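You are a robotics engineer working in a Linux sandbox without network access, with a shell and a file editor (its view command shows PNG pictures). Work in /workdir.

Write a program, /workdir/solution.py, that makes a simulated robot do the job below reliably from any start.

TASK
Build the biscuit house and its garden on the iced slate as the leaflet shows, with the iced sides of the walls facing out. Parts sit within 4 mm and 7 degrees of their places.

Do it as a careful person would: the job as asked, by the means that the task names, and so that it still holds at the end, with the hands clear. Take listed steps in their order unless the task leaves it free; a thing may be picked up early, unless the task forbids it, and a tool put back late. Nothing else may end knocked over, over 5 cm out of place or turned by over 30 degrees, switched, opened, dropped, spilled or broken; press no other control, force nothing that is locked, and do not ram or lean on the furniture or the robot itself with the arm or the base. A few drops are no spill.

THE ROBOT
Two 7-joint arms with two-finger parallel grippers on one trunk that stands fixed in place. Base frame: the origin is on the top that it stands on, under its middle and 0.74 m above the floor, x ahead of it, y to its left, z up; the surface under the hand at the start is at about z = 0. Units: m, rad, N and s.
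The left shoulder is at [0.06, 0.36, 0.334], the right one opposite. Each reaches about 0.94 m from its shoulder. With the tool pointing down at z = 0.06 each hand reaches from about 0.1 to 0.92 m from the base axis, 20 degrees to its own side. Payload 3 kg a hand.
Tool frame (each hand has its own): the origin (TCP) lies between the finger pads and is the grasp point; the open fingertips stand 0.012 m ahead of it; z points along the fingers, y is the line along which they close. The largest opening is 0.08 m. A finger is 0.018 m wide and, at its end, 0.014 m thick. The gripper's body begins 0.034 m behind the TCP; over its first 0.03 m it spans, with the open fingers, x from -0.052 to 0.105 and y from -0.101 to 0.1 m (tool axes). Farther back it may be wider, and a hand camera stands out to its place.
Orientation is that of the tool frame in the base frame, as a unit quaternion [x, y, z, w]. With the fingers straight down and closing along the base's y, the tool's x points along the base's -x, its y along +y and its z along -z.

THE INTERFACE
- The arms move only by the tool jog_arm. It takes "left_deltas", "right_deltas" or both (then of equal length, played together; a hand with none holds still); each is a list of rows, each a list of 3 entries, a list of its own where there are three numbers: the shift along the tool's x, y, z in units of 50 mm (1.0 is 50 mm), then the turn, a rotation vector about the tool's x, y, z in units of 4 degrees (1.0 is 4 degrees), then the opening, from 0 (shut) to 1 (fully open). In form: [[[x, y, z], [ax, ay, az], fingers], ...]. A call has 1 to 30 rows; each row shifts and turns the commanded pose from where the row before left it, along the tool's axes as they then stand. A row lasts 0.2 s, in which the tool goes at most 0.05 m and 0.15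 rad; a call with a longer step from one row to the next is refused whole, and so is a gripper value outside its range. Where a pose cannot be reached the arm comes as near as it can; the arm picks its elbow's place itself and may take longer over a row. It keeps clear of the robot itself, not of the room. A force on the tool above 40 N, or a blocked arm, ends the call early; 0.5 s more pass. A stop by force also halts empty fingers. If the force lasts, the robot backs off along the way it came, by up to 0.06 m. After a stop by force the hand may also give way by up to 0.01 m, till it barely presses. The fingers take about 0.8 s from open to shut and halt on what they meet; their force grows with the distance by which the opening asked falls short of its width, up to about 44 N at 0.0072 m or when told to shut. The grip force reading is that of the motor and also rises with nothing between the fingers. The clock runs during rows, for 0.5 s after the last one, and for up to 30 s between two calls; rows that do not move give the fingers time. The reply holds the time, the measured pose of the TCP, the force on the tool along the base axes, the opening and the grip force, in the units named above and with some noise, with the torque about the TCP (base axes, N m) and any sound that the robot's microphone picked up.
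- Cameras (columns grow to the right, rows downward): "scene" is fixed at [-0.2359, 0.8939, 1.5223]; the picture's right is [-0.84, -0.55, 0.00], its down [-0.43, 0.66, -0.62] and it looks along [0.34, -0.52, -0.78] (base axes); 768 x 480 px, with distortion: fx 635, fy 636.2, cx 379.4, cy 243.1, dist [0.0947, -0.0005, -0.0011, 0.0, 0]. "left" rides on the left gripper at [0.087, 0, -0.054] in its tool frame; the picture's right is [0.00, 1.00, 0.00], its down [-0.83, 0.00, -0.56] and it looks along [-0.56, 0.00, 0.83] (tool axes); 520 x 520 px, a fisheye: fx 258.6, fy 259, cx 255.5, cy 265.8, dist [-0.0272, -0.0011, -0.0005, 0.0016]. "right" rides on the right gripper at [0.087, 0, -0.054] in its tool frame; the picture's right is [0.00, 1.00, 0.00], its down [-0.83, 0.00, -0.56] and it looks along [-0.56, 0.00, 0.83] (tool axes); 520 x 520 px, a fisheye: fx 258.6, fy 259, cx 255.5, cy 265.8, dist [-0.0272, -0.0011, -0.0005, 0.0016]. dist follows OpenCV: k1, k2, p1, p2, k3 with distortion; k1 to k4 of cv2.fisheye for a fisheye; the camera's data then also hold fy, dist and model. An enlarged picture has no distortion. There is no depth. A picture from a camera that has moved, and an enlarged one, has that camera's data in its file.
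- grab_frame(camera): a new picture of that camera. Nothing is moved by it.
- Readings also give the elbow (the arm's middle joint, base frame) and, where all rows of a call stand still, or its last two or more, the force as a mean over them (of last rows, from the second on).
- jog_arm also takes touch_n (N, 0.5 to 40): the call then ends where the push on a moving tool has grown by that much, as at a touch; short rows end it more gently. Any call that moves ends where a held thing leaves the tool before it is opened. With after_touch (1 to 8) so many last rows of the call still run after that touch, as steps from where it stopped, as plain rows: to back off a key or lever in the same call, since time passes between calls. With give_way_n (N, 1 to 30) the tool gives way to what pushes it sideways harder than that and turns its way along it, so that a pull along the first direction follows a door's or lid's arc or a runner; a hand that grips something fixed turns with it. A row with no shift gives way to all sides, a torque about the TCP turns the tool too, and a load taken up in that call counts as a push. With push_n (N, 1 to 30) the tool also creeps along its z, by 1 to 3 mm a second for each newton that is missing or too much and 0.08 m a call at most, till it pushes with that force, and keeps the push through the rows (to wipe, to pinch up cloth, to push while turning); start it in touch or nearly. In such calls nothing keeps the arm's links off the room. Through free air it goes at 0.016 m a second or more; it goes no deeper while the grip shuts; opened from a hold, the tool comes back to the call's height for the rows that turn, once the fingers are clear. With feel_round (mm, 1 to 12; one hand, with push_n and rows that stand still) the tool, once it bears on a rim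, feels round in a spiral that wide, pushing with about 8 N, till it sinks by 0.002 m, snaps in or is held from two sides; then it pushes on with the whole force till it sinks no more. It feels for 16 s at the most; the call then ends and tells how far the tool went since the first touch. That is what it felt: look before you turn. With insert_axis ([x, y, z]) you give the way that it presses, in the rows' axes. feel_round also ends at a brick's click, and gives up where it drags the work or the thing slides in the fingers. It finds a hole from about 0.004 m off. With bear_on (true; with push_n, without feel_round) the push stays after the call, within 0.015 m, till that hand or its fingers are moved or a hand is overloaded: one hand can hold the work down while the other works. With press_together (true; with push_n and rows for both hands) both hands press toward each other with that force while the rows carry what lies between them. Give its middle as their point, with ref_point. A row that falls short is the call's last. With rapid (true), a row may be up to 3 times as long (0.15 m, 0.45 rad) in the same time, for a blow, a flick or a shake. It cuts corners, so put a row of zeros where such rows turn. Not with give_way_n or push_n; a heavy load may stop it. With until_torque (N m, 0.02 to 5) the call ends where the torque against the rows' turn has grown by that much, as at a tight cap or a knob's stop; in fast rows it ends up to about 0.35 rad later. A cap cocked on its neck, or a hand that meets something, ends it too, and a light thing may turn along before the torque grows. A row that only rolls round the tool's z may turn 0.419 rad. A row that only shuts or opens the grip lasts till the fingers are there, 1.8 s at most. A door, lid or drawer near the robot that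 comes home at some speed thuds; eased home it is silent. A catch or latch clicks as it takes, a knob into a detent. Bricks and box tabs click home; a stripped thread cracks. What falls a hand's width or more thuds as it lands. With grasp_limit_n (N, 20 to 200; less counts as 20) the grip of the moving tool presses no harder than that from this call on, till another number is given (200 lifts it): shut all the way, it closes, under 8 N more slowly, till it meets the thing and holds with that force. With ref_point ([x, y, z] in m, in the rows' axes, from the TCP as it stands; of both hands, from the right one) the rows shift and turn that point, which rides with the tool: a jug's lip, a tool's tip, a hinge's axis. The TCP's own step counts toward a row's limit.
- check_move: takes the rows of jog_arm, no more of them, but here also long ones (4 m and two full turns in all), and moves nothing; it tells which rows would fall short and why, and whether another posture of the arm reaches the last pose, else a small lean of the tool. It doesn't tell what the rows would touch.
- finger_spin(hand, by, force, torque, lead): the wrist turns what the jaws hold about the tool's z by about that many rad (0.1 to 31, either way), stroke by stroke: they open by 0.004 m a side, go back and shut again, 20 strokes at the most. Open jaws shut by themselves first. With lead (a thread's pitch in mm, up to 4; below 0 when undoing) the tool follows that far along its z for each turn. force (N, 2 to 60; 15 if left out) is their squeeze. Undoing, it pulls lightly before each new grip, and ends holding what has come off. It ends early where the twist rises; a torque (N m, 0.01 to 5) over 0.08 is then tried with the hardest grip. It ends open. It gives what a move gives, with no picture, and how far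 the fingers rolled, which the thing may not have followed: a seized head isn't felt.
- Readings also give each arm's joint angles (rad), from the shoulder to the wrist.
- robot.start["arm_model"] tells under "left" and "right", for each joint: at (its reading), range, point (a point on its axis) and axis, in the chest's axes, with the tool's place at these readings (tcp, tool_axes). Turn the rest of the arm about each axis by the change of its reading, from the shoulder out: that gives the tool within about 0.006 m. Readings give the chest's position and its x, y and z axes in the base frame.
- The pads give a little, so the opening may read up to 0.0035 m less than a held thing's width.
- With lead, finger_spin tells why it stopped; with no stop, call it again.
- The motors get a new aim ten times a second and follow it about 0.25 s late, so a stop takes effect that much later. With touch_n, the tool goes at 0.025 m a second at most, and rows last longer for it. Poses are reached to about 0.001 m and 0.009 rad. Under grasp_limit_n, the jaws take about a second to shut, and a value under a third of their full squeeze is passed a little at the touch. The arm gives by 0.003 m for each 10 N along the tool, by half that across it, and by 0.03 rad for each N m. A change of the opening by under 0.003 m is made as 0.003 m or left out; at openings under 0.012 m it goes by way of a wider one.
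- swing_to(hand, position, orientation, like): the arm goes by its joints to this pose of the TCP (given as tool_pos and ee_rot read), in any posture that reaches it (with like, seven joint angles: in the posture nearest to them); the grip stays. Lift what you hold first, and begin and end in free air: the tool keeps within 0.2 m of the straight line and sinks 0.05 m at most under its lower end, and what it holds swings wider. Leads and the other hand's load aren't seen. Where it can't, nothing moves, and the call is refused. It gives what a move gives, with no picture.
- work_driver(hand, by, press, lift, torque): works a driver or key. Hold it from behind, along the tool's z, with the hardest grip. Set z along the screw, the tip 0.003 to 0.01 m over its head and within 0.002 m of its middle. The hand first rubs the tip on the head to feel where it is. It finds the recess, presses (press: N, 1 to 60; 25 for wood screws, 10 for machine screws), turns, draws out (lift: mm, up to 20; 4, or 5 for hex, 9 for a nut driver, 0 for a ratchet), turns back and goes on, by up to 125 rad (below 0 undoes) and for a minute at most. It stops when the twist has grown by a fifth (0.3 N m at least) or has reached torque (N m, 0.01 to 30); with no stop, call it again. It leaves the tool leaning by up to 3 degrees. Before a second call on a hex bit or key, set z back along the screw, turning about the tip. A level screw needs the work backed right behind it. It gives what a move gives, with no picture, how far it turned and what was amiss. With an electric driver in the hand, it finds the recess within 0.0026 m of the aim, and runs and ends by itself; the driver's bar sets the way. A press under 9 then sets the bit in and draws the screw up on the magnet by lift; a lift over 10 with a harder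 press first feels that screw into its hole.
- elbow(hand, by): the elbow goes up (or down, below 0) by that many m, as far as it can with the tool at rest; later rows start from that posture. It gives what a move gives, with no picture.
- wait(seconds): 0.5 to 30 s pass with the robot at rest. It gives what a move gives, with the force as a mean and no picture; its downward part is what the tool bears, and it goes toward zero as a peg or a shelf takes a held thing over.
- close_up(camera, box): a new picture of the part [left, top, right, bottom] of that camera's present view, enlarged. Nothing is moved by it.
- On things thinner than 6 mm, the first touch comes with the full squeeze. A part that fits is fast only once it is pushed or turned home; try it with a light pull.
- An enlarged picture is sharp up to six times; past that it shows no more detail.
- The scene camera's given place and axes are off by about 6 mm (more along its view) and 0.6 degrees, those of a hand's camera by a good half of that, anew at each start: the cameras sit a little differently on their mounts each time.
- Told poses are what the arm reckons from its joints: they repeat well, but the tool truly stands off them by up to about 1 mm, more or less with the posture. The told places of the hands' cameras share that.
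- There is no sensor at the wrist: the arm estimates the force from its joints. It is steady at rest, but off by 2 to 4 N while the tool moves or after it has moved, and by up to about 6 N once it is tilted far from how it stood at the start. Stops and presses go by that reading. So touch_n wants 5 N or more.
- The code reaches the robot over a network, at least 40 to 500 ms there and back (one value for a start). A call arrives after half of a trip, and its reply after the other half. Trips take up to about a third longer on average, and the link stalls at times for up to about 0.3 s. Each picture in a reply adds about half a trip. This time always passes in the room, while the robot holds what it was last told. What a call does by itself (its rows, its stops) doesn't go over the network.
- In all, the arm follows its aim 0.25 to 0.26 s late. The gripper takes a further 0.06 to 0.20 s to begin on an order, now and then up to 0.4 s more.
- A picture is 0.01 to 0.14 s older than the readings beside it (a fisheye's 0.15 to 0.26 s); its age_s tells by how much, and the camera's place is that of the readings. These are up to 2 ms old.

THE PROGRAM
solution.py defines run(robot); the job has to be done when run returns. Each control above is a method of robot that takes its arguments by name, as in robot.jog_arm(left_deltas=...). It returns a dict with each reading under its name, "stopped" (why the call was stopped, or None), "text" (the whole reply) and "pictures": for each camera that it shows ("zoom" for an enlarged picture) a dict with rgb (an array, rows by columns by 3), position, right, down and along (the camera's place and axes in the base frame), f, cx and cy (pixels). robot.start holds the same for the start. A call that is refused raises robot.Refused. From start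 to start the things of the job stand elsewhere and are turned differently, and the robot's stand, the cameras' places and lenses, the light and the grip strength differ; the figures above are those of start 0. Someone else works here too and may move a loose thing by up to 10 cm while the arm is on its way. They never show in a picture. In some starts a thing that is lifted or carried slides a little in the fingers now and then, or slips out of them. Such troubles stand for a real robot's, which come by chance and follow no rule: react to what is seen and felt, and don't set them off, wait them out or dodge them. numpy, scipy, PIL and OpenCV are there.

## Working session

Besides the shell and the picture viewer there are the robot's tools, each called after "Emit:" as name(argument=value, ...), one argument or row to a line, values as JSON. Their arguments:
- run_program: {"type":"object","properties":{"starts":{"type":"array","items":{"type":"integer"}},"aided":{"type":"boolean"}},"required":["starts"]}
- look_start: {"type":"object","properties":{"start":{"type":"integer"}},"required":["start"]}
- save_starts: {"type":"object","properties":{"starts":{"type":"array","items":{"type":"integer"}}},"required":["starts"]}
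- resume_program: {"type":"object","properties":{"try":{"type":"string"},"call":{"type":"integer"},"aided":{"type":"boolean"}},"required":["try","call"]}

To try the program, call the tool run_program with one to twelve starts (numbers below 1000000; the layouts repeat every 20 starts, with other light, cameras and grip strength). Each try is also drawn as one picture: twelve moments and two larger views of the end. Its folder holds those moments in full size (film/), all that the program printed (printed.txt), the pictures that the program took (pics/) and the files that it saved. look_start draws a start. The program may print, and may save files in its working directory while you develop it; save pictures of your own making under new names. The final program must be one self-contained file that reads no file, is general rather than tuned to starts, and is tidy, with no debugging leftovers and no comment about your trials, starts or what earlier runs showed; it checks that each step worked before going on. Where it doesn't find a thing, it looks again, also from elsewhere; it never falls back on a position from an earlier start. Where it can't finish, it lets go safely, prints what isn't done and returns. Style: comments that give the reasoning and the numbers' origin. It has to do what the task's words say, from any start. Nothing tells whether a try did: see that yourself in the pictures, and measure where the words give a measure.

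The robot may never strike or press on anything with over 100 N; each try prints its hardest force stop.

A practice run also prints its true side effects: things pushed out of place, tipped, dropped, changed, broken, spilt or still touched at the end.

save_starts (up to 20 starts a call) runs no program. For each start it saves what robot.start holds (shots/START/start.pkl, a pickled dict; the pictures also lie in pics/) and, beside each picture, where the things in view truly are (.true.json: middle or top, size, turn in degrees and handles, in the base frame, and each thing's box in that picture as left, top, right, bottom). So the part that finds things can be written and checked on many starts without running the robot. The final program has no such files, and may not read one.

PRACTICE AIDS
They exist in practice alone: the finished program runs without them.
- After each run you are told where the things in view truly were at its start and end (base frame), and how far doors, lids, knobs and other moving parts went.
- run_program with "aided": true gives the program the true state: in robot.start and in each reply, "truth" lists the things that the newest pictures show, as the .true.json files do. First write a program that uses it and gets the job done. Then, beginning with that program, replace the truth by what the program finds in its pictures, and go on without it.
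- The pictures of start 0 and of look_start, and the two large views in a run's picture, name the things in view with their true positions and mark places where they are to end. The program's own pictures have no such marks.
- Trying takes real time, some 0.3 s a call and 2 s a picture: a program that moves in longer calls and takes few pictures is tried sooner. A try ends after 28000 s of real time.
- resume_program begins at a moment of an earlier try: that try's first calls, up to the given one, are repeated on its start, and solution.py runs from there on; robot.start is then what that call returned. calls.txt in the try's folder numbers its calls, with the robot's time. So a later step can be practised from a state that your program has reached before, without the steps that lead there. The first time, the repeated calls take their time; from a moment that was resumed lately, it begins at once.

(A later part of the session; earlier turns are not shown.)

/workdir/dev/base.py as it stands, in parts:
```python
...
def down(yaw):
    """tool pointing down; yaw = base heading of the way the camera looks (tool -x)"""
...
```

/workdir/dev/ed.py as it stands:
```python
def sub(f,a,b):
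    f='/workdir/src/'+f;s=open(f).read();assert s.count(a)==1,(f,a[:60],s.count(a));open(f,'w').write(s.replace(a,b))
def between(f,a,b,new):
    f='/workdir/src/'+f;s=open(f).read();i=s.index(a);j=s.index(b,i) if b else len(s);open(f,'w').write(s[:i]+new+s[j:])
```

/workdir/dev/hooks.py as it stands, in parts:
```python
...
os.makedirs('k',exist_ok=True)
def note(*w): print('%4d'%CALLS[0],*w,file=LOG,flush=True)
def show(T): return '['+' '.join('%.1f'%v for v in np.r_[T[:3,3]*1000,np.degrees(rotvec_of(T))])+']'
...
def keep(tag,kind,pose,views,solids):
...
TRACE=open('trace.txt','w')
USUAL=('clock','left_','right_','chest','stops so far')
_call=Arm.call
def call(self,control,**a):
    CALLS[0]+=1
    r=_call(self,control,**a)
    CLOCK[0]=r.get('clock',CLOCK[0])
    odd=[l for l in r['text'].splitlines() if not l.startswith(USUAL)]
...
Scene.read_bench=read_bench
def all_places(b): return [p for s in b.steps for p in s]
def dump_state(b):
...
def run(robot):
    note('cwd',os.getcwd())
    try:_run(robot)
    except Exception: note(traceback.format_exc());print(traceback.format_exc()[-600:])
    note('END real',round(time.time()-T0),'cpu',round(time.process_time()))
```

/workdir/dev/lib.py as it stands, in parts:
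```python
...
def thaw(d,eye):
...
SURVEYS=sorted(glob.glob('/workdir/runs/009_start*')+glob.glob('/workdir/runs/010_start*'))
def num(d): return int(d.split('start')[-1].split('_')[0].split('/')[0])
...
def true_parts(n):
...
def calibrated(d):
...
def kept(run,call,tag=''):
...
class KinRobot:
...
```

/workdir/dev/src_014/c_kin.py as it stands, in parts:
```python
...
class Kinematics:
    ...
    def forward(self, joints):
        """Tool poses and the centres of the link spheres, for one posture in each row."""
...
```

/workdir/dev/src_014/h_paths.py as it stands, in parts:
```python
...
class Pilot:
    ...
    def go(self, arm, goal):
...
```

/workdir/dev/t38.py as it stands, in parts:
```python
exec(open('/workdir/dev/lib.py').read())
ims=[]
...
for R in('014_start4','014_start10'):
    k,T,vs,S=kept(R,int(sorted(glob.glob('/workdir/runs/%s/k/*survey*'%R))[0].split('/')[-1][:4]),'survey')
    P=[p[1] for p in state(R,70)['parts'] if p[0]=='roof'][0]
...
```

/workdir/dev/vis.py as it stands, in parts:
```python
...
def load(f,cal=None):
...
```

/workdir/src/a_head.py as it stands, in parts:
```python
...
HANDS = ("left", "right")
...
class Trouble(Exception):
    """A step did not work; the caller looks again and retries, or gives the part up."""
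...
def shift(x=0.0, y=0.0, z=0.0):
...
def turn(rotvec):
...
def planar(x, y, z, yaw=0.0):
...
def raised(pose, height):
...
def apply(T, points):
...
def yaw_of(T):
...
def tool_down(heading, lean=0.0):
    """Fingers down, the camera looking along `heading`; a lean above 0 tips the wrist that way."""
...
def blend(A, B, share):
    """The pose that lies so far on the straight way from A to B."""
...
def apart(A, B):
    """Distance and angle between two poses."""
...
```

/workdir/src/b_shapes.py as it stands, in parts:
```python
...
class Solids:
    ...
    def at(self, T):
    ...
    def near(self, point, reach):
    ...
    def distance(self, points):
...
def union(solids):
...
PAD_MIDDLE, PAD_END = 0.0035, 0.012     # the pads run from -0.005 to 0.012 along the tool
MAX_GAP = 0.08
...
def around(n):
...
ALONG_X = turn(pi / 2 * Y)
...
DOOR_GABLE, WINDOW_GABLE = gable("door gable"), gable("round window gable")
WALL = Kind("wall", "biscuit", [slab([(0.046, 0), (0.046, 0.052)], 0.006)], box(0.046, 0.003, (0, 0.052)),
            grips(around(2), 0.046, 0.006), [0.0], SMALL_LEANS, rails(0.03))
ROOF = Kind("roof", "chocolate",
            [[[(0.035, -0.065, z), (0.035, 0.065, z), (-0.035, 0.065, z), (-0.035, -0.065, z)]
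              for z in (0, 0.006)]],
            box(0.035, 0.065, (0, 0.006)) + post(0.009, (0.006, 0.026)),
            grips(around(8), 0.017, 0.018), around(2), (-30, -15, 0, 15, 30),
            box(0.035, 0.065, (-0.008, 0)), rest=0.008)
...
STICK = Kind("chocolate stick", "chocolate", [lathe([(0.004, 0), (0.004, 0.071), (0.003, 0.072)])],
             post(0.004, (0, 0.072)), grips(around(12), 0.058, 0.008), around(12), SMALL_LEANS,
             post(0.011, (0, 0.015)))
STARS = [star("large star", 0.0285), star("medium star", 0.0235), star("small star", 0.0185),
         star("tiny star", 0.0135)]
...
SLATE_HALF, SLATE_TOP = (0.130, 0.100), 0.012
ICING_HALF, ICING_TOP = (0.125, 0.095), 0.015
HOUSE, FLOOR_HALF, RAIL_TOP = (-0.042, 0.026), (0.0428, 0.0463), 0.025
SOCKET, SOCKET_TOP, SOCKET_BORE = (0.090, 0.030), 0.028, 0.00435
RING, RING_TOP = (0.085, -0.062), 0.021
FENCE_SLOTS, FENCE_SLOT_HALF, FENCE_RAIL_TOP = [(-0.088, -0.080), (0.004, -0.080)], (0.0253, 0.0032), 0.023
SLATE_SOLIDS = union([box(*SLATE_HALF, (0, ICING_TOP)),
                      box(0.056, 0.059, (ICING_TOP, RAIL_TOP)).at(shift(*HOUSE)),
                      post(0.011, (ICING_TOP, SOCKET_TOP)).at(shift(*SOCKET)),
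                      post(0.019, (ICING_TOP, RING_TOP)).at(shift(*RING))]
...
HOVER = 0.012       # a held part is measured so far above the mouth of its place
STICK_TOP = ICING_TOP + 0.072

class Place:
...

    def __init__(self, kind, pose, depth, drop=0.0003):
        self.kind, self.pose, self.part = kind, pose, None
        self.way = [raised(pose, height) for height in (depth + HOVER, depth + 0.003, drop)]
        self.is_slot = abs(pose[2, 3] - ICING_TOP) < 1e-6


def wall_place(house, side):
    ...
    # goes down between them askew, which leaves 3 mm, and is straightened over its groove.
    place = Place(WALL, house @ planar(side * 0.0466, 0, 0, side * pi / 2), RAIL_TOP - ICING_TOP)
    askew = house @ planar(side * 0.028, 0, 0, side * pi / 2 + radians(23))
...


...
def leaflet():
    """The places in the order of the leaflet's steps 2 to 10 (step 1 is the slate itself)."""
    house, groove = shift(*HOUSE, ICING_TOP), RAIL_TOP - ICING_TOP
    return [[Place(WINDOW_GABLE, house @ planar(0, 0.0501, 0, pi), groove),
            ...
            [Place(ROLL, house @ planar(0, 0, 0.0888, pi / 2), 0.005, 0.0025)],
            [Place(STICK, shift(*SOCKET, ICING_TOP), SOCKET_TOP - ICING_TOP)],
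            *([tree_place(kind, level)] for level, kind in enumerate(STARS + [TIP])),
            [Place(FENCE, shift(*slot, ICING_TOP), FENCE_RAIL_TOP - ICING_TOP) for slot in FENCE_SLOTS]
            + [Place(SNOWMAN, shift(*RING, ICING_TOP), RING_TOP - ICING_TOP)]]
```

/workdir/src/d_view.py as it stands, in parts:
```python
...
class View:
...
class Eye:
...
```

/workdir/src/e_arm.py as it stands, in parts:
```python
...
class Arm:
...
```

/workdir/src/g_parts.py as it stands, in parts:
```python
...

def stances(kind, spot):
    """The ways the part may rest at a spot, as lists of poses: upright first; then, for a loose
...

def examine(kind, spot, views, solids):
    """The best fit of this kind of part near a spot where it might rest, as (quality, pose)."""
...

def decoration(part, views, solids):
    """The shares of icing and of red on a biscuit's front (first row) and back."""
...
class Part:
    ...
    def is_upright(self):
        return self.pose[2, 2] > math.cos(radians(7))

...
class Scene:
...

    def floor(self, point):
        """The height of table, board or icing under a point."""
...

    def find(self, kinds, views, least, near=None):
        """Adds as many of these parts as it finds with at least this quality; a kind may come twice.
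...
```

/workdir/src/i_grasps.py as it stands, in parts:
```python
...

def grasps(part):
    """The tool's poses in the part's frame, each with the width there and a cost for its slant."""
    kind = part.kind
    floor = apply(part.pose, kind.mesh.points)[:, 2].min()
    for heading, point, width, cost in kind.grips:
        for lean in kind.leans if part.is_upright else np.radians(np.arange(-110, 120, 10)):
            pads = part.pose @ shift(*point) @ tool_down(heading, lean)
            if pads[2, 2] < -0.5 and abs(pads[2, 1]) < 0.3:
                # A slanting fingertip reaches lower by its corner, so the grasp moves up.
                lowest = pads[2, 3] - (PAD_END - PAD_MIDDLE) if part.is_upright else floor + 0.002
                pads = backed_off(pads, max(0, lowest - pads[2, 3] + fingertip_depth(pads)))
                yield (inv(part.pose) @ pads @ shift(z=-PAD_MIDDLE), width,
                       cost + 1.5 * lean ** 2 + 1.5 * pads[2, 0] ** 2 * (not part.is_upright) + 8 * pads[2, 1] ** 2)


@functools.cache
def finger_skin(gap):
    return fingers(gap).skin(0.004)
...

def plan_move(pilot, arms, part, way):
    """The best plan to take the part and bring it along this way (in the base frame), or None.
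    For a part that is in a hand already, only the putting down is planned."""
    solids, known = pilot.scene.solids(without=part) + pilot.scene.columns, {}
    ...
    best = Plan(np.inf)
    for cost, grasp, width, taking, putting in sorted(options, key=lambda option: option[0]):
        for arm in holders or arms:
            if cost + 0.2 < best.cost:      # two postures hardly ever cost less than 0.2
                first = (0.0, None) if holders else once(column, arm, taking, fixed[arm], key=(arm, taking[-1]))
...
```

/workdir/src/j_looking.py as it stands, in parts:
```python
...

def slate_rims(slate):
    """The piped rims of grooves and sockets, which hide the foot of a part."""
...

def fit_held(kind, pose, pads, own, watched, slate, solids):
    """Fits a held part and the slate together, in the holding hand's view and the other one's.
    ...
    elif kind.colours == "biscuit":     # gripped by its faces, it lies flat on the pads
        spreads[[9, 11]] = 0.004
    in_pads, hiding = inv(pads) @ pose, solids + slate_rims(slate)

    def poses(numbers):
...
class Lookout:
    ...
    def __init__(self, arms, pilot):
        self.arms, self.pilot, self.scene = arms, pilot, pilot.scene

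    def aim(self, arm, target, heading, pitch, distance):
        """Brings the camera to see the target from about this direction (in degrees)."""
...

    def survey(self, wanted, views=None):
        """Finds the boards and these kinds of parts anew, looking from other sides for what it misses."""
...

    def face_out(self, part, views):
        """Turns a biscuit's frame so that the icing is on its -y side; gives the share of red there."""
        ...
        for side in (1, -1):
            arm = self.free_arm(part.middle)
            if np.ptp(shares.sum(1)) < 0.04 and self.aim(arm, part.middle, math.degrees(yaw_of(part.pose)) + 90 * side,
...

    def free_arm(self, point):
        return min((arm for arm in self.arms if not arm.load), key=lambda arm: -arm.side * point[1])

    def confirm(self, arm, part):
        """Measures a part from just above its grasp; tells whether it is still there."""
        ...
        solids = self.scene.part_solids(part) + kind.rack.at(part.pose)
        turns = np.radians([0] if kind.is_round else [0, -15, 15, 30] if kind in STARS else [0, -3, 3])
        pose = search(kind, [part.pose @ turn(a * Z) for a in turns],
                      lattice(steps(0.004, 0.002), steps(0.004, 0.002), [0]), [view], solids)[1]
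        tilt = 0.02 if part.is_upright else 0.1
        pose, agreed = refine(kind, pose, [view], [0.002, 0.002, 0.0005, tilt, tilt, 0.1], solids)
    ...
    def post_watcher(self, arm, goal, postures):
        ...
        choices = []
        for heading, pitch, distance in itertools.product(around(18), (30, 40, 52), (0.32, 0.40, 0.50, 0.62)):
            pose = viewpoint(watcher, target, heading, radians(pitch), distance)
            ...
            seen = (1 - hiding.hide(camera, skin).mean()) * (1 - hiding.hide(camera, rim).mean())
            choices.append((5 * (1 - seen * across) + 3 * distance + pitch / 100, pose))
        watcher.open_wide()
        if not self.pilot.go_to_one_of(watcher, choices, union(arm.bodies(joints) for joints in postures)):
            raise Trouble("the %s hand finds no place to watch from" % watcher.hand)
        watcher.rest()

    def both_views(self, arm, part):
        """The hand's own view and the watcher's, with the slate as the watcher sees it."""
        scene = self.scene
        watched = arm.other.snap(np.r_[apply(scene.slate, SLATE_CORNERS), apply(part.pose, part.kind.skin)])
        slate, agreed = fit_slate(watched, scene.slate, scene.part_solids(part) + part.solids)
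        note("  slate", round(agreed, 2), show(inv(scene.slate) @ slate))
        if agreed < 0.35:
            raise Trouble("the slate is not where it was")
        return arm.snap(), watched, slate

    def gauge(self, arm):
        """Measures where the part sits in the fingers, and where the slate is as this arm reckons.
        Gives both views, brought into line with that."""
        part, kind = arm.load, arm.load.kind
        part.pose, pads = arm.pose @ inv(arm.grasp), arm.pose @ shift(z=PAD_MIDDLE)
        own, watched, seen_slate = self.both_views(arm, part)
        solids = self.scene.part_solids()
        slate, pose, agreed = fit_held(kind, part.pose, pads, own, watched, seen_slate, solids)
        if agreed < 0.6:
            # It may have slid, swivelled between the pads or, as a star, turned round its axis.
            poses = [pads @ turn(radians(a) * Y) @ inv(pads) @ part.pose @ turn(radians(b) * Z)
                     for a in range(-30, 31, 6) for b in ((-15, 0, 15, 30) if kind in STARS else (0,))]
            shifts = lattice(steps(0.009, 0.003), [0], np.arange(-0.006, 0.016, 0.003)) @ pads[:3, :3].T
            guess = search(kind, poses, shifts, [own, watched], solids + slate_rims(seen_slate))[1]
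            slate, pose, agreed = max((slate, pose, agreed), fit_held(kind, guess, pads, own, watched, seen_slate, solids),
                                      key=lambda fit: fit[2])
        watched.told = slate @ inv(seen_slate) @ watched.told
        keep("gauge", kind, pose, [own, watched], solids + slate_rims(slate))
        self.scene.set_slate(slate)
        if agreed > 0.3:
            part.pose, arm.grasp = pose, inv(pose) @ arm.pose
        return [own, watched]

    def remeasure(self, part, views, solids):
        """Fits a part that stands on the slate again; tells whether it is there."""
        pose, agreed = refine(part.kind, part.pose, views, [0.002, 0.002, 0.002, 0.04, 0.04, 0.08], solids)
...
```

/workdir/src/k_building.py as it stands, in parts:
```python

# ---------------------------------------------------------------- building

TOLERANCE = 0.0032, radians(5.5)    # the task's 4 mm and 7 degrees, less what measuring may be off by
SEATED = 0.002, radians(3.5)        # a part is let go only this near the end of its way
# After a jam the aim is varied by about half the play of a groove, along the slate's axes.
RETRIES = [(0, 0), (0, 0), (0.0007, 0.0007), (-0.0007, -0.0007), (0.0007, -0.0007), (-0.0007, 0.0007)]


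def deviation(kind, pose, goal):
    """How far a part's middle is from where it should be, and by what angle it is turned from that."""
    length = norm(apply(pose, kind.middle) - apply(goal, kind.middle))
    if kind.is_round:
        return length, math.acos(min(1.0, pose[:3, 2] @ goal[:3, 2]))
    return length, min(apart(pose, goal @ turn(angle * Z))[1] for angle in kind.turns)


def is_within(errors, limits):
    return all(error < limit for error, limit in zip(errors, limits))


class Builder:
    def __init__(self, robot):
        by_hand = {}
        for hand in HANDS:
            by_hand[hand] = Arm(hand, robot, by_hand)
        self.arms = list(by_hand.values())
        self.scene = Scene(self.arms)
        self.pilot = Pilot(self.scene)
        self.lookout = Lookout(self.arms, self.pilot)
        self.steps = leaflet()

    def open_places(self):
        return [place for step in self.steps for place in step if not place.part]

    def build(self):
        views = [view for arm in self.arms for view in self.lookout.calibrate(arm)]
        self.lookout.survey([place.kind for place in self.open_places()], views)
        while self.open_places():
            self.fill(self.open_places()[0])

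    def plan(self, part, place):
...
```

```bash
cd /workdir; export OMP_NUM_THREADS=1; cat > /tmp/e3.py <<'E'
import sys;sys.path.insert(0,'/workdir/dev')
from ed import *
# ---- shapes
sub('b_shapes.py','ICING_HALF, ICING_TOP = (0.125, 0.095), 0.015\n','ICING_HALF, ICING_TOP = (0.125, 0.095), 0.015\nSEAT = 0.016        # the floor of the grooves and sockets\n')
sub('b_shapes.py','STICK_TOP = ICING_TOP + 0.072','STICK_TOP = SEAT + 0.072')
sub('b_shapes.py','''        self.is_slot = abs(pose[2, 3] - ICING_TOP) < 1e-6
''','''        self.is_slot = abs(pose[2, 3] - SEAT) < 1e-6
        self.is_in_tree = math.dist(pose[:2, 3], SOCKET) < 1e-6
        self.failures = []      # the arms and grasps with which it could not be filled
        self.mendings = 0
''')
sub('b_shapes.py','side * pi / 2), RAIL_TOP - ICING_TOP)','side * pi / 2), RAIL_TOP - SEAT)')
sub('b_shapes.py','house, groove = shift(*HOUSE, ICING_TOP), RAIL_TOP - ICING_TOP','house, groove = shift(*HOUSE, SEAT), RAIL_TOP - SEAT')
sub('b_shapes.py','[Place(STICK, shift(*SOCKET, ICING_TOP), SOCKET_TOP - ICING_TOP)]','[Place(STICK, shift(*SOCKET, SEAT), SOCKET_TOP - SEAT)]')
sub('b_shapes.py','''shift(*slot, ICING_TOP), FENCE_RAIL_TOP - ICING_TOP) for''','''shift(*slot, SEAT), FENCE_RAIL_TOP - SEAT) for''')
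sub('b_shapes.py','''shift(*RING, ICING_TOP), RING_TOP - ICING_TOP)]]''','''shift(*RING, SEAT), RING_TOP - SEAT)]]''')
sub('b_shapes.py','drop=0.0003):','drop=0.0):')
# ---- parts
sub('g_parts.py','math.cos(radians(7))','math.cos(radians(4))')
between('g_parts.py','def examine','def decoration','''def examine(kind, stances, views, solids):
    """The best fit of this kind of part near any of these stances, as (quality, pose)."""
    middle = apply(stances[0][0], kind.slice * Z)
    views = sorted((v for v in views if v.sees(middle[None])[0]), key=lambda v: v.pixel_size(middle))[:5]
    solids = solids.near(middle, 0.15)
    shifts = lattice(steps(0.009, 0.003), steps(0.009, 0.003), [0])
    best = 0.0, stances[0][0]
    for rank, poses in enumerate(stances if views else []):
        score, pose = search(kind, poses, shifts, views, solids + kind.rack.at(poses[0]))
        for _ in range(0 if kind.is_loose else 2):      # a long part's spot may be far off along it
            score, pose = search(kind, slightly_turned(kind, pose), shifts, views, solids + kind.rack.at(pose))
        if score > max(0.12, 0.8 * best[0]):
            lift, tilt = (0.0005, 0.02) if pose[2, 2] > 0.999 else (0.005, 0.2)
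            pose, agreed = refine(kind, pose, views, [0.005, 0.005, lift, tilt, tilt, 0.1], solids + kind.rack.at(pose))
            rating = quality(kind, pose, agreed, views, solids + kind.rack.at(pose)) * (0.9 if rank else 1)
            best = max(best, (rating, pose), key=lambda fit: fit[0])
    return best


''')
between('g_parts.py','def stances(','def examine','''def slightly_turned(kind, pose):
    degrees = [0] if kind.is_round else [0, -15, 15, 30] if kind in STARS else [0, -3, 3, -6, 6]
    return [pose @ turn(radians(angle) * Z) for angle in degrees]


def stances_at(kind, spot):
    """The ways the part may rest at a spot, as lists of poses: upright first; then, for a loose
    part, lying on its side or (a star) leaning on a board's edge."""
    upright = slightly_turned(kind, raised(spot, kind.rest))
    if not kind.is_loose:
        return [upright]
    if kind.is_round:
        lying = shift(z=kind.mesh.points[:, 0].max()) @ ALONG_X @ shift(*-kind.middle)
        return [upright, [spot @ turn(yaw * Z) @ lying for yaw in around(12)]]
    leaning = [spot @ turn(a * Z) @ shift(z=0.005) @ turn(0.35 * Y) @ turn(-a * Z) for a in around(6)]
    return [upright, [pose for lean in leaning for pose in slightly_turned(kind, lean)]]


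''')
between('g_parts.py','    def find(self',None,'''    def likely_stances(self, kinds, views):
        """Where the colours seen on the bench suggest these parts, as (kind, stances)."""
        maps = {}
        for kind in dict.fromkeys(kinds):
            key = kind.colours, kind.slice + kind.rest + (BOARD_TOP / 2 if kind.is_loose else BOARD_TOP)
            if key not in maps:
                maps[key] = evidence(views, *key, [p for p in self.parts if p.kind.colours == kind.colours])
            count = sum(k.colours == kind.colours for k in kinds) + (1 if kind in STARS else 3)
            for spot in likely_spots(kind, maps[key], self.area, count):
                yield kind, stances_at(kind, raised(spot, self.floor(spot[:3, 3])))

    def find(self, kinds, candidates, views, least):
        """Adds as many of these parts as it finds with at least this quality; a kind may come twice.
        The best fits choose first, so that no wall is taken for a piece of a gable, nor a small
        star for a large one."""
        taken = self.part_solids()
        fits = [(*examine(kind, stances, views, taken), kind) for kind, stances in candidates if kind in kinds]
        found, missing = [], list(kinds)
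        for rating, pose, kind in sorted(fits, key=lambda fit: -fit[0]):
            part = Part(kind, pose)
            inside = self.part_solids().distance(apply(pose, kind.skin)) < 0.002
            is_new = kind in missing and inside.mean() < 0.6 and \\
                all(norm(part.middle - other.middle) > 0.008 for other in self.parts)
            note("fit", kind.name, round(rating, 2), pose[:3, 3].round(4), round(inside.mean(), 2), is_new and rating > least)
            if is_new and rating > least:
                self.lay(part, pose)
                found.append(part)
                missing.remove(kind)
                self.parts.append(part)
                if self.floor(part.middle) == BOARD_TOP and part.is_upright:
                    self.racks += kind.rack.at(part.pose)
        return found
''')
# ---- grasps
between('i_grasps.py','def grasps(','@functools.cache','''def grasps(part):
    """The tool's poses in the part's frame, each with the width there and a cost for its slant."""
    kind, lies = part.kind, part.pose[2, 2] < 0.7
    floor = apply(part.pose, kind.mesh.points)[:, 2].min()
    for heading, point, width, cost in kind.grips:
        for lean in np.radians(np.arange(-110, 120, 10)) if lies else kind.leans:
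            pads = shift(*point) @ tool_down(heading, lean)
            if not lies:    # a slanting fingertip reaches lower by its corner, so the grasp moves up
                pads = raised(pads, fingertip_depth(pads) - (PAD_END - PAD_MIDDLE))
            pads = part.pose @ pads
            if pads[2, 2] < -0.5 and abs(pads[2, 1]) < 0.3:
                pads = backed_off(pads, max(0, floor + 0.002 - pads[2, 3] + fingertip_depth(pads)))
                yield (inv(part.pose) @ pads @ shift(z=-PAD_MIDDLE), width,
                       cost + 1.5 * lean ** 2 + 1.5 * pads[2, 0] ** 2 * lies + 8 * pads[2, 1] ** 2)


''')
sub('i_grasps.py','def plan_move(pilot, arms, part, way):','def plan_move(pilot, arms, part, way, failures=()):')
sub('i_grasps.py','''    For a part that is in a hand already, only the putting down is planned."""''','''    For a part that is in a hand already, only the putting down is planned. An arm's grasp that
    has failed before is chosen less readily."""''')
sub('i_grasps.py','''    for cost, grasp, width, taking, putting in sorted(options, key=lambda option: option[0]):
        for arm in holders or arms:
''','''    for basic, grasp, width, taking, putting in sorted(options, key=lambda option: option[0]):
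        for arm in holders or arms:
            cost = basic + sum(a is arm and is_within(apart(g, grasp), (0.006, radians(15))) for a, g in failures)
''')
# ---- looking
sub('j_looking.py','def fit_held(kind, pose, pads, own, watched, slate, solids):','def fit_held(kind, pose, pads, own, watched, slate, solids, looseness=1.0):')
sub('j_looking.py','''        spreads[[9, 11]] = 0.004
''','''        spreads[[9, 11]] = 0.004
    spreads[6:] *= looseness
''')
between('j_looking.py','    def survey(','    def face_out','''    def free_arms(self):
        return [arm for arm in self.arms if not arm.load]

    def survey(self, places, views=None):
        """Finds the boards and the parts for these places anew: where they were before, anywhere
        on the bench, fallen into their places, and at last in pictures from other sides."""
        scene = self.scene
        views = views or [view for arm in self.free_arms() for view in self.bench_views(arm)]
        scene.read_bench(views)
        before = [part for part in scene.parts if not part.place]
        scene.parts = [part for part in scene.parts if part.place]
        missing, found = [alike(place.kind) for place in places], []

        def look(least, candidates=None):
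            for part in scene.find(missing, candidates or scene.likely_stances(missing, views), views, least):
                missing.remove(part.kind)
                found.append(part)

        if before:
            look(GOOD_FIT, [(alike(part.kind), [slightly_turned(part.kind, part.pose)]) for part in before])
        look(GOOD_FIT)
        look(0.8 * GOOD_FIT)
        if missing:
            views = views + [view for arm in self.free_arms() for view in self.bench_views(arm, 45)]
            look(0.8 * GOOD_FIT)
            look(POOR_FIT, [(alike(p.kind), [slightly_turned(p.kind, scene.slate @ p.pose)]) for p in places[:3]])
            look(POOR_FIT)
        redness = {part: self.face_out(part, views) for part in found if part.kind in (DOOR_GABLE, WALL)}
        gables = sorted((part for part in redness if part.kind is DOOR_GABLE), key=redness.get)
        wanted = [place.kind for place in places]
        if WINDOW_GABLE in wanted and gables and (DOOR_GABLE not in wanted or redness[gables[0]] < 0.05):
            gables[0].kind = WINDOW_GABLE

''')
sub('j_looking.py','''def slate_rims(slate):''','''def alike(kind):
    """Until their icing has been looked at, the two gables are alike."""
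    return DOOR_GABLE if kind is WINDOW_GABLE else kind


def slate_rims(slate):''')
sub('j_looking.py','arm = self.free_arm(part.middle)','arm = max(self.free_arms(), key=lambda arm: arm.side * part.middle[1])')
between('j_looking.py','    def free_arm(self','    def confirm','')
sub('j_looking.py','''        turns = np.radians([0] if kind.is_round else [0, -15, 15, 30] if kind in STARS else [0, -3, 3])
        pose = search(kind, [part.pose @ turn(a * Z) for a in turns],
                      lattice(steps(0.004, 0.002), steps(0.004, 0.002), [0]), [view], solids)[1]
''','''        pose = search(kind, slightly_turned(kind, part.pose), lattice(steps(0.004, 0.002), steps(0.004, 0.002), [0]),
                      [view], solids)[1]
''')
sub('j_looking.py','itertools.product(around(18), (30, 40, 52),','itertools.product(around(18), (22, 30, 40, 52),')
sub('j_looking.py','+ 3 * distance + pitch / 100, pose))','+ 3 * distance + abs(pitch - 30) / 100, pose))')
between('j_looking.py','        watcher.open_wide()','    def remeasure','''        watcher.open_wide()
        self.is_watched = self.pilot.go_to_one_of(watcher, choices, union(arm.bodies(joints) for joints in postures))
        note(" watcher", self.is_watched, show(inv(shift(*target)) @ shift(*watcher.pose[:3, 3])))
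        watcher.rest()

    def both_views(self, arm, part):
        """The hand's own view and the watcher's, with the slate as the watcher sees it. Where the
        other hand has found no place to watch from, the own camera stands in for it."""
        scene, watcher = self.scene, arm.other if self.is_watched else arm
        watched = watcher.snap(np.r_[apply(scene.slate, SLATE_CORNERS), apply(part.pose, part.kind.skin)])
        slate, agreed = fit_slate(watched, scene.slate, scene.part_solids(part) + part.solids)
        note("  slate", round(agreed, 2), show(inv(scene.slate) @ slate))
        if agreed < 0.35:
            keep("lost", part.kind, scene.slate, [watched], scene.part_solids(part) + part.solids)
            raise Trouble("the slate is not where it was")
        return arm.snap(), watched, slate

    def gauge(self, arm, is_known=True):
        """Measures where the part sits in the fingers, and where the slate is as this arm reckons.
        Gives both views, brought into line with that. Near its place much of the part is hidden,
        so a grasp that is known already gives way only to a fit that is clearly better."""
        part, kind = arm.load, arm.load.kind
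        part.pose, pads = arm.pose @ inv(arm.grasp), arm.pose @ shift(z=PAD_MIDDLE)
        own, watched, seen_slate = self.both_views(arm, part)
        solids = self.scene.part_solids()

        def fit(guess, looseness, best=(None, None, -1)):
            new = fit_held(kind, guess, pads, own, watched, seen_slate, solids, looseness)
            return new if new[2] > best[2] + 0.07 else best

        best = fit(part.pose, 0.25 if is_known else 1)
        if is_known and best[2] < 0.85:
            best = fit(part.pose, 1, best)
        if best[2] < 0.65:
            # It may have slid, swivelled between the pads or, as a star, turned round its axis.
            poses = [pads @ turn(radians(a) * Y) @ inv(pads) @ part.pose @ turn(radians(b) * Z)
                     for a in range(-30, 31, 6) for b in ((-15, 0, 15, 30) if kind in STARS else (0,))]
            shifts = lattice(steps(0.009, 0.003), [0], np.arange(-0.006, 0.016, 0.003)) @ pads[:3, :3].T
            best = fit(search(kind, poses, shifts, [own, watched], solids + slate_rims(seen_slate))[1], 1, best)
        slate, pose, agreed = best
        watched.told = slate @ inv(seen_slate) @ watched.told
        keep("gauge", kind, pose, [own, watched], solids + slate_rims(slate))
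        self.scene.set_slate(slate)
        if agreed > 0.3:
            part.pose, arm.grasp = pose, inv(pose) @ arm.pose
        return [own, watched]

''')
between('j_looking.py','    def remeasure',None,'''    def remeasure(self, part, views):
        """Fits a part that stands on the slate again; tells whether it is there."""
        kind, solids = part.kind, self.scene.part_solids(part) + slate_rims(self.scene.slate)
        pose, agreed = refine(kind, part.pose, views, [0.002, 0.002, 0.002, 0.04, 0.04, 0.08], solids)
        if agreed < 0.7:
            pose, agreed = max((pose, agreed + 0.1), refine(kind, part.pose, views, [0.005] * 3 + [0.1, 0.1, 0.25], solids),
                               key=lambda fit: fit[1])
        note(" remeasure", kind.name, round(agreed, 2), show(inv(part.pose) @ pose))
        keep("remeasure", kind, pose, views, solids)
        if agreed > 0.4:
            part.pose = pose
        return agreed > 0.4

    def inspect(self, arm, part):
        """Measures a part that this hand has just let go of; tells whether it is there."""
        own, watched, slate = self.both_views(arm, part)
        watched.told = self.scene.slate @ inv(slate) @ watched.told
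        return self.remeasure(part, [own, watched])

    def slate_views(self):
        """Close views of the slate from several sides, all brought into line with its pose in the
        scene. If they don't show it where it was, it is looked for from above."""
        scene, arms = self.scene, self.free_arms()
        for _ in range(3):
            fits, corners = [], apply(scene.slate, np.r_[SLATE_CORNERS, SLATE_CORNERS * [0.8, 0.8, 8]])
            for arm, heading in itertools.product(arms, (-130, -40, 30)[:4 - len(arms)]):
                if self.aim(arm, apply(scene.slate, 0.04 * Z), heading * arm.side, 52, 0.33):
                    view = arm.snap(corners)
                    fits.append((view, *fit_slate(view, scene.slate, scene.part_solids())))
            note(" slate views", [round(fit[2], 2) for fit in fits])
            fits = [fit for fit in fits if fit[2] > 0.5]
            if len(fits) > 1:
                scene.set_slate(planar(*np.mean([fit[1][:2, 3] for fit in fits], 0), 0, yaw_of(fits[0][1])))
                for view, slate, _ in fits:
                    view.told = scene.slate @ inv(slate) @ view.told
                return [fit[0] for fit in fits]
            view = self.overview(arms[0])
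            scene.set_slate(spot_slate(view))
            scene.set_slate(fit_slate(view, scene.slate, scene.part_solids())[0])
        raise Trouble("the slate was not found")
''')
sub('j_looking.py','''        self.arms, self.pilot, self.scene = arms, pilot, pilot.scene
''','''        self.arms, self.pilot, self.scene = arms, pilot, pilot.scene
        self.is_watched = False
''')
open('/workdir/src/k_building.py','w').write('''
# ---------------------------------------------------------------- building

TOLERANCE = 0.0032, radians(5.5)    # the task's 4 mm and 7 degrees, less what measuring may be off by
SEATED = 0.003, radians(4)          # a part is let go only this near the end of its way
MENDABLE = 0.008, radians(31)       # a part this near its place is set right without lifting it out
# After a jam the aim is varied by about half the play of a groove, along the slate's axes.
RETRIES = [(0, 0), (0, 0), (0.0007, 0.0007), (-0.0007, -0.0007)]
SPARE_MOVES = 24    # for staging, mending and mishaps; more than a good run ever needs


def deviation(kind, pose, goal):
    """How far a part's middle is from where it should be, and by what angle it is turned from that."""
    length = norm(apply(pose, kind.middle) - apply(goal, kind.middle))
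    if kind.is_round:
        return length, math.acos(min(1.0, pose[:3, 2] @ goal[:3, 2]))
    return length, min(apart(pose, goal @ turn(angle * Z))[1] for angle in kind.turns)


class Builder:
    def __init__(self, robot):
        by_hand = {}
        for hand in HANDS:
            by_hand[hand] = Arm(hand, robot, by_hand)
        self.arms = list(by_hand.values())
        self.scene = Scene(self.arms)
        self.pilot = Pilot(self.scene)
        self.lookout = Lookout(self.arms, self.pilot)
        self.steps = leaflet()
        self.places = [place for step in self.steps for place in step]
        self.mishaps = Trouble, robot.Refused
        self.taken_from = None      # the plan by which the part in a hand was taken, and the tool's pose then

    def open_places(self):
        return [place for place in self.places if not place.part]

    def holder(self):
        return next((arm for arm in self.arms if arm.load), None)

    def prepare(self):
        self.lookout.survey(self.places, [view for arm in self.arms for view in self.lookout.calibrate(arm)])

    def build(self):
        """Fills the places in their order. After a mishap it looks at everything again."""
        in_doubt = False
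        for _ in range(len(self.places) + SPARE_MOVES):
            try:
                if in_doubt:
                    self.review()
                    if not self.holder():
                        self.lookout.survey(self.open_places())
                    in_doubt = False
                if not self.open_places():
                    return
                step = next(step for step in self.steps if self.open_places()[0] in step)
                self.fill(self.open_places()[0])
                if len(step) > 1 and all(place.part for place in step):
                    self.review()
            except self.mishaps as mishap:
                print("Looking again: %s." % mishap)
                note("TROUBLE", mishap)
                in_doubt = True

    def errors(self, part, place):
        return deviation(part.kind, part.pose, self.scene.slate @ place.pose)

    def plan(self, part, way, failures=()):
        return plan_move(self.pilot, self.arms, part, [self.scene.slate @ pose for pose in way], failures)

    def fill(self, place):
        """Makes one move towards filling this place."""
        holder = self.holder()
        parts = [holder.load] if holder else [part for part in self.scene.parts if not part.place]
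        parts = [part for part in parts if part.kind is place.kind]
        if holder and (not parts or len(place.failures) % 2 == 0):
            return self.set_down(*self.taken_from)      # a second failure calls for a new grasp
        if not parts:
            raise Trouble("no %s was found" % place.kind.name)
        for part in parts:
            if not holder and is_within(self.errors(part, place), MENDABLE):
                return self.mend(part, place)
        plans = [(plan, part) for part in parts if (plan := self.plan(part, place.way, place.failures))]
        if not plans:
            return self.set_down(*self.taken_from) if holder else self.stage(parts[0], place)
        plan, part = min(plans, key=lambda choice: choice[0].cost)
        note("PLAN", part.kind.name, plan.arm.hand, round(plan.cost, 2), show(plan.grasp))
        if holder or self.grip(plan, part):
            place.failures.append((plan.arm, plan.grasp))       # it counts as one until it has worked
            self.carry(plan)
            self.put(plan, place, place.way)
            place.failures.pop()

    def mend(self, part, place):
        """Takes a part that sits a little off, lifts it by 2 mm and sets it right."""
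        way = [raised(place.pose, 0.002)] * 2 + [place.pose]
        plan = None if is_within(self.errors(part, place), TOLERANCE) else self.plan(part, way)
        note("MEND", part.kind.name, np.round(self.errors(part, place), 4), plan and (plan.arm.hand, round(plan.cost, 2), show(plan.grasp)))
        place.mendings += 1 if plan else 2
        if not plan:
            self.judge(part, place)
        elif self.grip(plan, part):
            self.put(plan, place, way)

    def stage(self, part, place):
        """Moves a part that no one grasp can bring to its place to a free spot from which one can."""
        scene, kind, start = self.scene, part.kind, part.pose
        lowest = apply(start, kind.mesh.points)[:, 2].min()
        stances = [np.eye(4)] + [turn(a * Z) @ shift(*-start[:3, 3]) @ raised(start, start[2, 3] - lowest)
                                 for a in around(6) if kind.is_round and not part.is_upright]
        for spot, stance in itertools.product(scene.free_spots(part)[:4], stances):
            stop = shift(*spot) @ stance
            plan = self.plan(part, [inv(scene.slate) @ raised(stop, height) for height in (0.015, 0.006, 0.001)])
            scene.lay(part, stop)
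            leads_on, part.pose = plan and self.plan(part, place.way), start
            if leads_on:
                note("STAGE", kind.name, plan.arm.hand, round(plan.cost, 2), spot, show(plan.grasp))
                if self.grip(plan, part):
                    self.lift(plan.arm)
                    self.set_down(plan.putting, plan.arm.kinematics.forward(plan.putting[-1])[0][0])
                return
        raise Trouble("no grasp suits the %s" % kind.name)

    def grip(self, plan, part):
        """Closes the fingers on the part. Gives False if it lies so differently that the plan is void."""
        arm, planned, name = plan.arm, part.pose, part.kind.name
        if not self.pilot.visit(arm, plan.taking):
            raise Trouble("the way to the %s is blocked" % name)
        arm.opening = min(plan.width + 2 * FINGER_ROOM, MAX_GAP)
        arm.move(backed_off(part.pose @ plan.grasp, APPROACH))
        if not self.lookout.confirm(arm, part):
            raise Trouble("the %s is no longer where it was seen" % name)
        tool = part.pose @ plan.grasp
        if not is_within(apart(tool, planned @ plan.grasp), (0.006, radians(6))) \\
                or np.isinf(crowding([tool], arm.opening - 0.002, self.scene.solids(without=part), part.solids)):
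            return False
        arm.move(backed_off(tool, 0.025))
        arm.settle(backed_off(tool, 0.025), 0.0007)
        if not arm.move(tool, pace=SLOW, guard=GUARD) and apart(arm.pose, tool)[0] > 0.002:
            arm.move(backed_off(arm.pose, APPROACH))
            raise Trouble("the hand met something on its way to the %s" % name)
        arm.set_fingers(0)
        note(" grip", round(arm.gap, 4), plan.width, show(inv(tool) @ arm.pose))
        if not 0.8 * plan.width - 0.003 < arm.gap < plan.width + 0.004:
            gap = arm.gap
            self.let_go(arm, plan.width + 2 * FINGER_ROOM)
            raise Trouble("the fingers closed to %.0f mm on the %s" % (1000 * gap, name))
        arm.load, arm.grasp, arm.held_gap = part, inv(part.pose) @ arm.pose, arm.gap
        self.taken_from = plan.taking, raised(arm.pose, 0.001)
        self.scene.parts.remove(part)
        return True

    def lift(self, arm):
        """Draws the part slowly out of its rack, and takes it up to the top of the hand's way down."""
        top = arm.kinematics.forward(self.taken_from[0][0])[0][0]
        if arm.pose[2, 3] < top[2, 3] - 0.025:
            arm.move(raised(arm.pose, 0.02), pace=SLOW)
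            arm.move(raised(arm.pose, top[2, 3] - arm.pose[2, 3]))

    def carry(self, plan):
        self.lift(plan.arm)
        if not self.pilot.visit(plan.arm, plan.putting):
            raise Trouble("the way to the slate is blocked")

    def let_go(self, arm, opening):
        arm.load = None
        arm.set_fingers(max(opening, 0.016))
        arm.move(backed_off(arm.pose, 0.025), pace=SLOW)
        arm.move(backed_off(arm.pose, APPROACH - 0.025))

    def set_down(self, postures, tool):
        """Sets the part in the hand down on the bench, or back into its rack, at this pose of the tool."""
        arm = self.holder()
        part = arm.load
        note("SET DOWN", part.kind.name)
        if not self.pilot.visit(arm, postures):
            raise Trouble("the way to the bench is blocked")
        arm.move(raised(tool, 0.025))
        arm.settle(raised(tool, 0.025))
        if not arm.move(tool, pace=CREEP, guard=GUARD) and not part.kind.is_loose:
            arm.feel_in()
        self.scene.lay(part, arm.pose @ inv(arm.grasp))
        self.scene.parts.append(part)
        self.let_go(arm, arm.gap + 2 * RELEASE_ROOM + 0.002)

    def put(self, plan, place, way):
        """Lowers the part in the hand along this way, lets it go at its end and looks at it there."""
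        arm, part, scene = plan.arm, plan.arm.load, self.scene
        kind = part.kind
        planned = arm.kinematics.forward(plan.putting[-1])[0][0]

        def tool_at(pose):
            return min((scene.slate @ pose @ turn(angle * Z) @ arm.grasp for angle in kind.turns),
                       key=lambda tool: apart(tool, planned)[1])

        def is_at(pose, limits):
            return is_within(apart(arm.pose, tool_at(pose)), limits)

        self.lookout.post_watcher(arm, Part(kind, scene.slate @ place.pose), np.r_[[arm.joints], plan.putting])
        self.lookout.gauge(arm, is_known=False)
        *upper, hover, mouth, end = way
        if not is_within(apart(tool_at(end), planned), (0.012, radians(10))):
            raise Trouble("the %s has shifted in the fingers" % kind.name)
        if arm.pose[2, 3] > tool_at(way[0])[2, 3] + 0.02:
            arm.move(backed_off(tool_at(way[0]), 0.015))
        for pose in upper:
            arm.move(tool_at(pose), pace=SLOW, guard=GUARD)
        for offset in RETRIES:
            for _ in range(3):
                arm.move(tool_at(hover), pace=SLOW, guard=GUARD)
                views = self.lookout.gauge(arm)
                if is_at(hover, (0.002, radians(2))):
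                    break
            aim = shift(*offset) @ self.stick_offset(place, views)
            arm.move(tool_at(aim @ mouth), pace=SLOW, guard=GUARD)
            arm.settle(tool_at(aim @ mouth))
            entered = aim @ blend(mouth, end, min(1, 0.010 / apart(mouth, end)[0]))
            arm.move(tool_at(entered), tool_at(end), pace=CREEP, guard=GUARD)
            if place.is_slot and arm.pose[2, 3] > tool_at(end)[2, 3] + 0.003:
                arm.feel_in()
            self.lookout.gauge(arm)
            note(" seated", kind.name, show(inv(tool_at(end) @ inv(arm.grasp)) @ part.pose))
            if is_within(deviation(kind, part.pose, scene.slate @ end), SEATED):
                break
            arm.move(raised(arm.pose, mouth[2, 3] - (inv(scene.slate) @ part.pose)[2, 3]), pace=SLOW)
        else:
            raise Trouble("the %s does not go into its place" % kind.name)
        if not place.is_slot and not is_at(end, (0.001, radians(1.5))):
            arm.move(tool_at(end), pace=CREEP, guard=GUARD)
        part.pose = scene.slate @ place.pose @ inv(end) @ inv(scene.slate) @ arm.pose @ inv(arm.grasp)
        scene.parts.append(part)
        self.let_go(arm, arm.gap + 2 * RELEASE_ROOM + 0.002)
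        if not self.lookout.inspect(arm, part):
            raise Trouble("the %s did not stay in its place" % kind.name)
        self.judge(part, place)

    def stick_offset(self, place, views):
        """For a part of the tree: how far the stick's top leans off the socket, in the slate's frame."""
        if not place.is_in_tree or place.kind is STICK:
            return np.eye(4)
        stick = next(part for part in self.scene.parts if part.kind is STICK)
        solids = self.scene.part_solids(stick) + self.holder().load.solids + SLATE_SOLIDS.at(self.scene.slate)
        upright = self.scene.slate @ shift(*SOCKET, SEAT)
        pose, agreed = refine(STICK, upright, views, [0.0003, 0.0003, 0.0003, 0.03, 0.03, 1e-6], solids,
                              frame=upright @ shift(z=0.006))
        keep("stick", STICK, pose, views, solids)
        top = apply(inv(upright) @ pose, (STICK_TOP - SEAT) * Z)
        note(" stick", round(agreed, 2), (1000 * top).round(1))
        return shift(*top[:2])

    def judge(self, part, place):
        """Counts a part as built if it sits well, or if it sits near and mending has been tried enough."""
        errors = self.errors(part, place)
        is_built = is_within(errors, MENDABLE if place.mendings > 1 else TOLERANCE)
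        note(" JUDGE", part.kind.name, show(inv(self.scene.slate @ place.pose) @ part.pose), np.round(errors, 4), is_built)
        place.part, part.place = (part, place) if is_built else (None, None)

    def review(self):
        """Measures all that is built from several sides, and opens the places again where it is amiss.
        What is threaded under the top of the tree can't have moved."""
        views = self.lookout.slate_views()
        built = [place for place in self.places if place.part]
        for place in [p for p in built if not p.is_in_tree] + [p for p in built if p.is_in_tree][-1:]:
            if self.lookout.remeasure(place.part, views):
                self.judge(place.part, place)
            else:
                self.scene.parts.remove(place.part)
                place.part = None

    def finish(self):
        """Lets go of what is still held, takes the hands away and tells what is amiss."""
        try:
            if self.holder():
                self.set_down(*self.taken_from)
            for arm in self.arms:
                self.pilot.go(arm, PARKING[0])
        except self.mishaps as mishap:
            print("While clearing away: %s." % mishap)
        for place in self.places:
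            if not place.part:
                print("Not done: the %s is not in its place." % place.kind.name)
            elif not is_within(errors := self.errors(place.part, place), TOLERANCE):
                print("In doubt: the %s seems %.1f mm and %.0f degrees off."
                      % (place.kind.name, 1000 * errors[0], math.degrees(errors[1])))


def run(robot):
    builder = Builder(robot)
    try:
        builder.prepare()
        builder.build()
    except builder.mishaps as mishap:
        print("Stopped: %s." % mishap)
    builder.finish()
''')
E
python /tmp/e3.py
cat > /tmp/h.py <<'E'
s=open('/workdir/dev/hooks.py').read()
s=s.replace("USUAL=('clock','left_','right_','chest','stops so far')","USUAL=('clock','left_','right_','chest','stops so far','left joints allow','right joints allow')\nCAP=[3600];MAXT=[5]\nclass Cap(BaseException): pass")
s=s.replace("""    r=_call(self,control,**a)
""","""    if time.time()-T0>CAP[0] or TROUBLES[0]>MAXT[0]: raise Cap()
    try: r=_call(self,control,**a)
    except Trouble:
        note('SLIP at',control,self.hand,show(self.pose),'other',show(self.other.pose),'clock',CLOCK[0]);raise
""")
s=s.replace("def note(*w): print(","TROUBLES=[0]\ndef note(*w):\n    TROUBLES[0]+=w[0]=='TROUBLE'\n    print(")
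s=s.replace("def all_places(b): return [p for s in b.steps for p in s]","def all_places(b): return b.places")
s=s.replace("    except Exception: note(","    except Cap: note('CAP');print('dev cap')\n    except Exception: note(")
s=s.replace("    note('cwd',os.getcwd())","    note('cwd',os.getcwd(),'layout',int(os.getcwd().split('start')[-1].split('_')[0])%20)")
open('/workdir/dev/hooks.py','w').write(s)
E
python /tmp/h.py; sh dev/mk.sh; cat dev/t20.py | head -40
```

```text
from lib import *
for n in map(int,sys.argv[1:]):
    sc=true_scene(n);arms={};r=FakeRobot(n)
    for h in HANDS:arms[h]=Arm(h,r,arms)
    pilot=Pilot(sc);o=[];t0=time.time()
    for st in leaflet():
        for pl in st:
            c=[p for p in sc.parts if p.kind is pl.kind and not hasattr(p,'done')]
            if not c:continue
            plans=[(plan_move(pilot,list(arms.values()),p,[sc.slate@w for w in pl.way]),p) for p in c]
            P,p=min(plans,key=lambda q:q[0].cost if q[0] else 99)
            lean=P and np.degrees(np.arctan2(P.grasp[2,0],-P.grasp[2,2]))
            o.append(pl.kind.name[:6]+(' %s %.1f/%.0f'%(P.arm.hand[0],P.cost,lean) if P else ' NONE!!!')) if not P or P.cost>2 else 0
            p.pose=sc.slate@pl.pose;p.done=1
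    print(n,round(time.time()-t0),'; '.join(o),flush=True)
```

```bash
cd /workdir; export OMP_NUM_THREADS=1; cat > /tmp/e4.py <<'E'
import sys;sys.path.insert(0,'/workdir/dev')
from ed import *
between('g_parts.py','            inside = self.part_solids()','            if is_new and','''            is_new = kind in missing and self.part_solids(self.trunk()).distance(part.middle) > 0.003
            note("fit", kind.name, round(rating, 2), pose[:3, 3].round(4), is_new and rating > least)
''')
sub('g_parts.py','''    def floor(self, point):''','''    def trunk(self):
        """The stick, once it stands in its socket."""
        return next((part for part in self.parts if part.place and part.kind is STICK), None)

    def floor(self, point):''')
sub('k_building.py','''        if not place.is_in_tree or place.kind is STICK:
            return np.eye(4)
        stick = next(part for part in self.scene.parts if part.kind is STICK)
''','''        stick = self.scene.trunk()
        if not (stick and place.is_in_tree):
            return np.eye(4)
''')
sub('k_building.py','''                    if not self.holder():
                        self.lookout''','''                    if self.open_places() and not self.holder():
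                        self.lookout''')
sub('k_building.py','''                    self.review()
            except''','''                    in_doubt = not self.review()
            except''')
between('k_building.py','    def review(','    def finish','''    def review(self):
        """Measures all that is built from several sides, and opens the places again where it is amiss;
        tells whether all of it was found. What is threaded under the top of the tree can't have moved."""
        if self.holder():
            self.pilot.go(self.holder(), PARKING[0])
        views = self.lookout.slate_views()
        built, all_found = [place for place in self.places if place.part], True
        for place in [p for p in built if not p.is_in_tree] + [p for p in built if p.is_in_tree][-1:]:
            if self.lookout.remeasure(place.part, views):
                self.judge(place.part, place)
            else:
                self.scene.parts.remove(place.part)
                place.part, all_found = None, False
        return all_found

''')
E
python /tmp/e4.py; sh dev/mk.sh
cat > dev/t15.py <<'E'
exec(open('/workdir/dev/lib.py').read())
ALL=[alike(p.kind) for s in leaflet() for p in s]
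L=[]
def note(*w):L.append(w)
def surveys():
    for d in SURVEYS:
        vs,eyes,slate=calibrated(d);yield d,[v for v in vs if v.tag[:3]!='cal'],slate
    for d in sorted(glob.glob('/workdir/runs/01[4-9]_start*')):
        f=sorted(glob.glob(d+'/k/*survey*'))
        if f:
            k,T,vs,S=kept(d.split('/')[-1]+'/../'+d.split('/')[-1]+'/k/..',0) if 0 else keptf(f[0]);yield d,vs,T
def keptf(f):
    tag,name,pose,vs,sol=pickle.load(open(f,'rb'));out=[]
    for d in vs:
        e=Eye.__new__(Eye);e.__dict__.update(d['eye']);v=thaw(d,e);v.rgb=cv2.imdecode(d['rgb'],1);out.append(v)
    return 0,pose,out,0
par=int(sys.argv[1])
for i,(d,vs,slate) in enumerate(surveys()):
    if i%2!=par:continue
    P=true_parts(num(d));t0=time.time();L.clear()
    b=Builder(KinRobot(num(d)));sc=b.scene;sc.slate=slate;sc.read_bench(vs);miss=list(ALL);F=[];ns=[]
    for least in (GOOD_FIT,.8*GOOD_FIT,POOR_FIT):
        for f in sc.find(miss,sc.likely_stances(miss,vs),vs,least):miss.remove(f.kind);F.append(f)
        ns.append(len(F))
    o=[]
    for f in F:
        k,T=f.kind,f.pose
        c=[(norm(apply(T,k.middle)-x['centre']-(-.01*Z if k is ROOF else 0)),x) for k2,T2,x in P if alike(k2) is k]
        e=min(c,key=lambda c:c[0]) if c else (np.nan,{'tilt':-1})
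        q=max(l[2] for l in L if l[1]==k.name and norm(l[3]-T[:3,3])<.008);t=np.degrees(np.arccos(T[2,2]))
        if q<.42 or not e[0]<.0025 or t>1 or e[1]['tilt']>3:o.append('%s %.2f %.1f t%d/%d'%(k.name[:6],q,e[0]*1000,t,e[1]['tilt']))
    print(d[-11:],ns,round(time.time()-t0),'missing',[k.name for k in miss],'; '.join(o),flush=True)
E
python dev/t15.py 0 > dev/o1 2>&1 & python dev/t15.py 1 > dev/o2 2>&1; wait; cat dev/o1 dev/o2
```

```text
/workdir/dev/t15.py:30: RuntimeWarning: invalid value encountered in arccos
  q=max(l[2] for l in L if l[1]==k.name and norm(l[3]-T[:3,3])<.008);t=np.degrees(np.arccos(T[2,2]))
Traceback (most recent call last):
  File "/workdir/dev/t15.py", line 31, in <module>
    if q<.42 or not e[0]<.0025 or t>1 or e[1]['tilt']>3:o.append('%s %.2f %.1f t%d/%d'%(k.name[:6],q,e[0]*1000,t,e[1]['tilt']))
                                                                 ~~~~~~~~~~~~~~~~~~~~~^~~~~~~~~~~~~~~~~~~~~~~~~~~~~~~~~~~~~~~~
ValueError: cannot convert float NaN to integer
009_start11 [16, 16, 16] 27 missing [] wafer  0.55 1.0 t0/11; snowma 0.46 nan t0/-1; mering 0.39 0.5 t95/89
/workdir/dev/t15.py:30: RuntimeWarning: invalid value encountered in arccos
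  q=max(l[2] for l in L if l[1]==k.name and norm(l[3]-T[:3,3])<.008);t=np.degrees(np.arccos(T[2,2]))
010_start19 [16, 16, 16] 28 missing [] large  0.60 0.2 t12/12; wafer  0.53 0.4 t0/11; mering 0.38 nan t0/-1
010_start57 [16, 16, 16] 28 missing [] wafer  0.59 1.0 t0/11; mering 0.43 nan t0/-1; snowma 0.36 0.3 t0/0
010_start83 [16, 16, 16] 26 missing [] mering 0.48 nan t0/-1; wafer  0.47 0.0 t0/11; roof 0.39 0.6 t0/0
014_start16 [16, 16, 16] 30 missing [] wafer  0.57 0.1 t0/11; snowma 0.46 nan t0/-1; roof 0.39 0.5 t0/0; roof 0.39 0.4 t0/0
/014_start2 [16, 16, 16] 29 missing [] wafer  0.50 2.0 t0/11; snowma 0.48 nan t0/-1; mering 0.37 1.0 t0/0
/014_start6 [16, 16, 16] 28 missing [] mering 0.50 nan t0/-1; door g 0.50 2.7 t0/0; wafer  0.49 2.2 t0/11; door g 0.49 3.2 t0/0; fence 0.40 2.2 t0/0; roof 0.40 0.6 t0/0; wall 0.39 2.1 t0/0; snowma 0.38 2.6 t0/0; roof 0.36 0.6 t0/0
```

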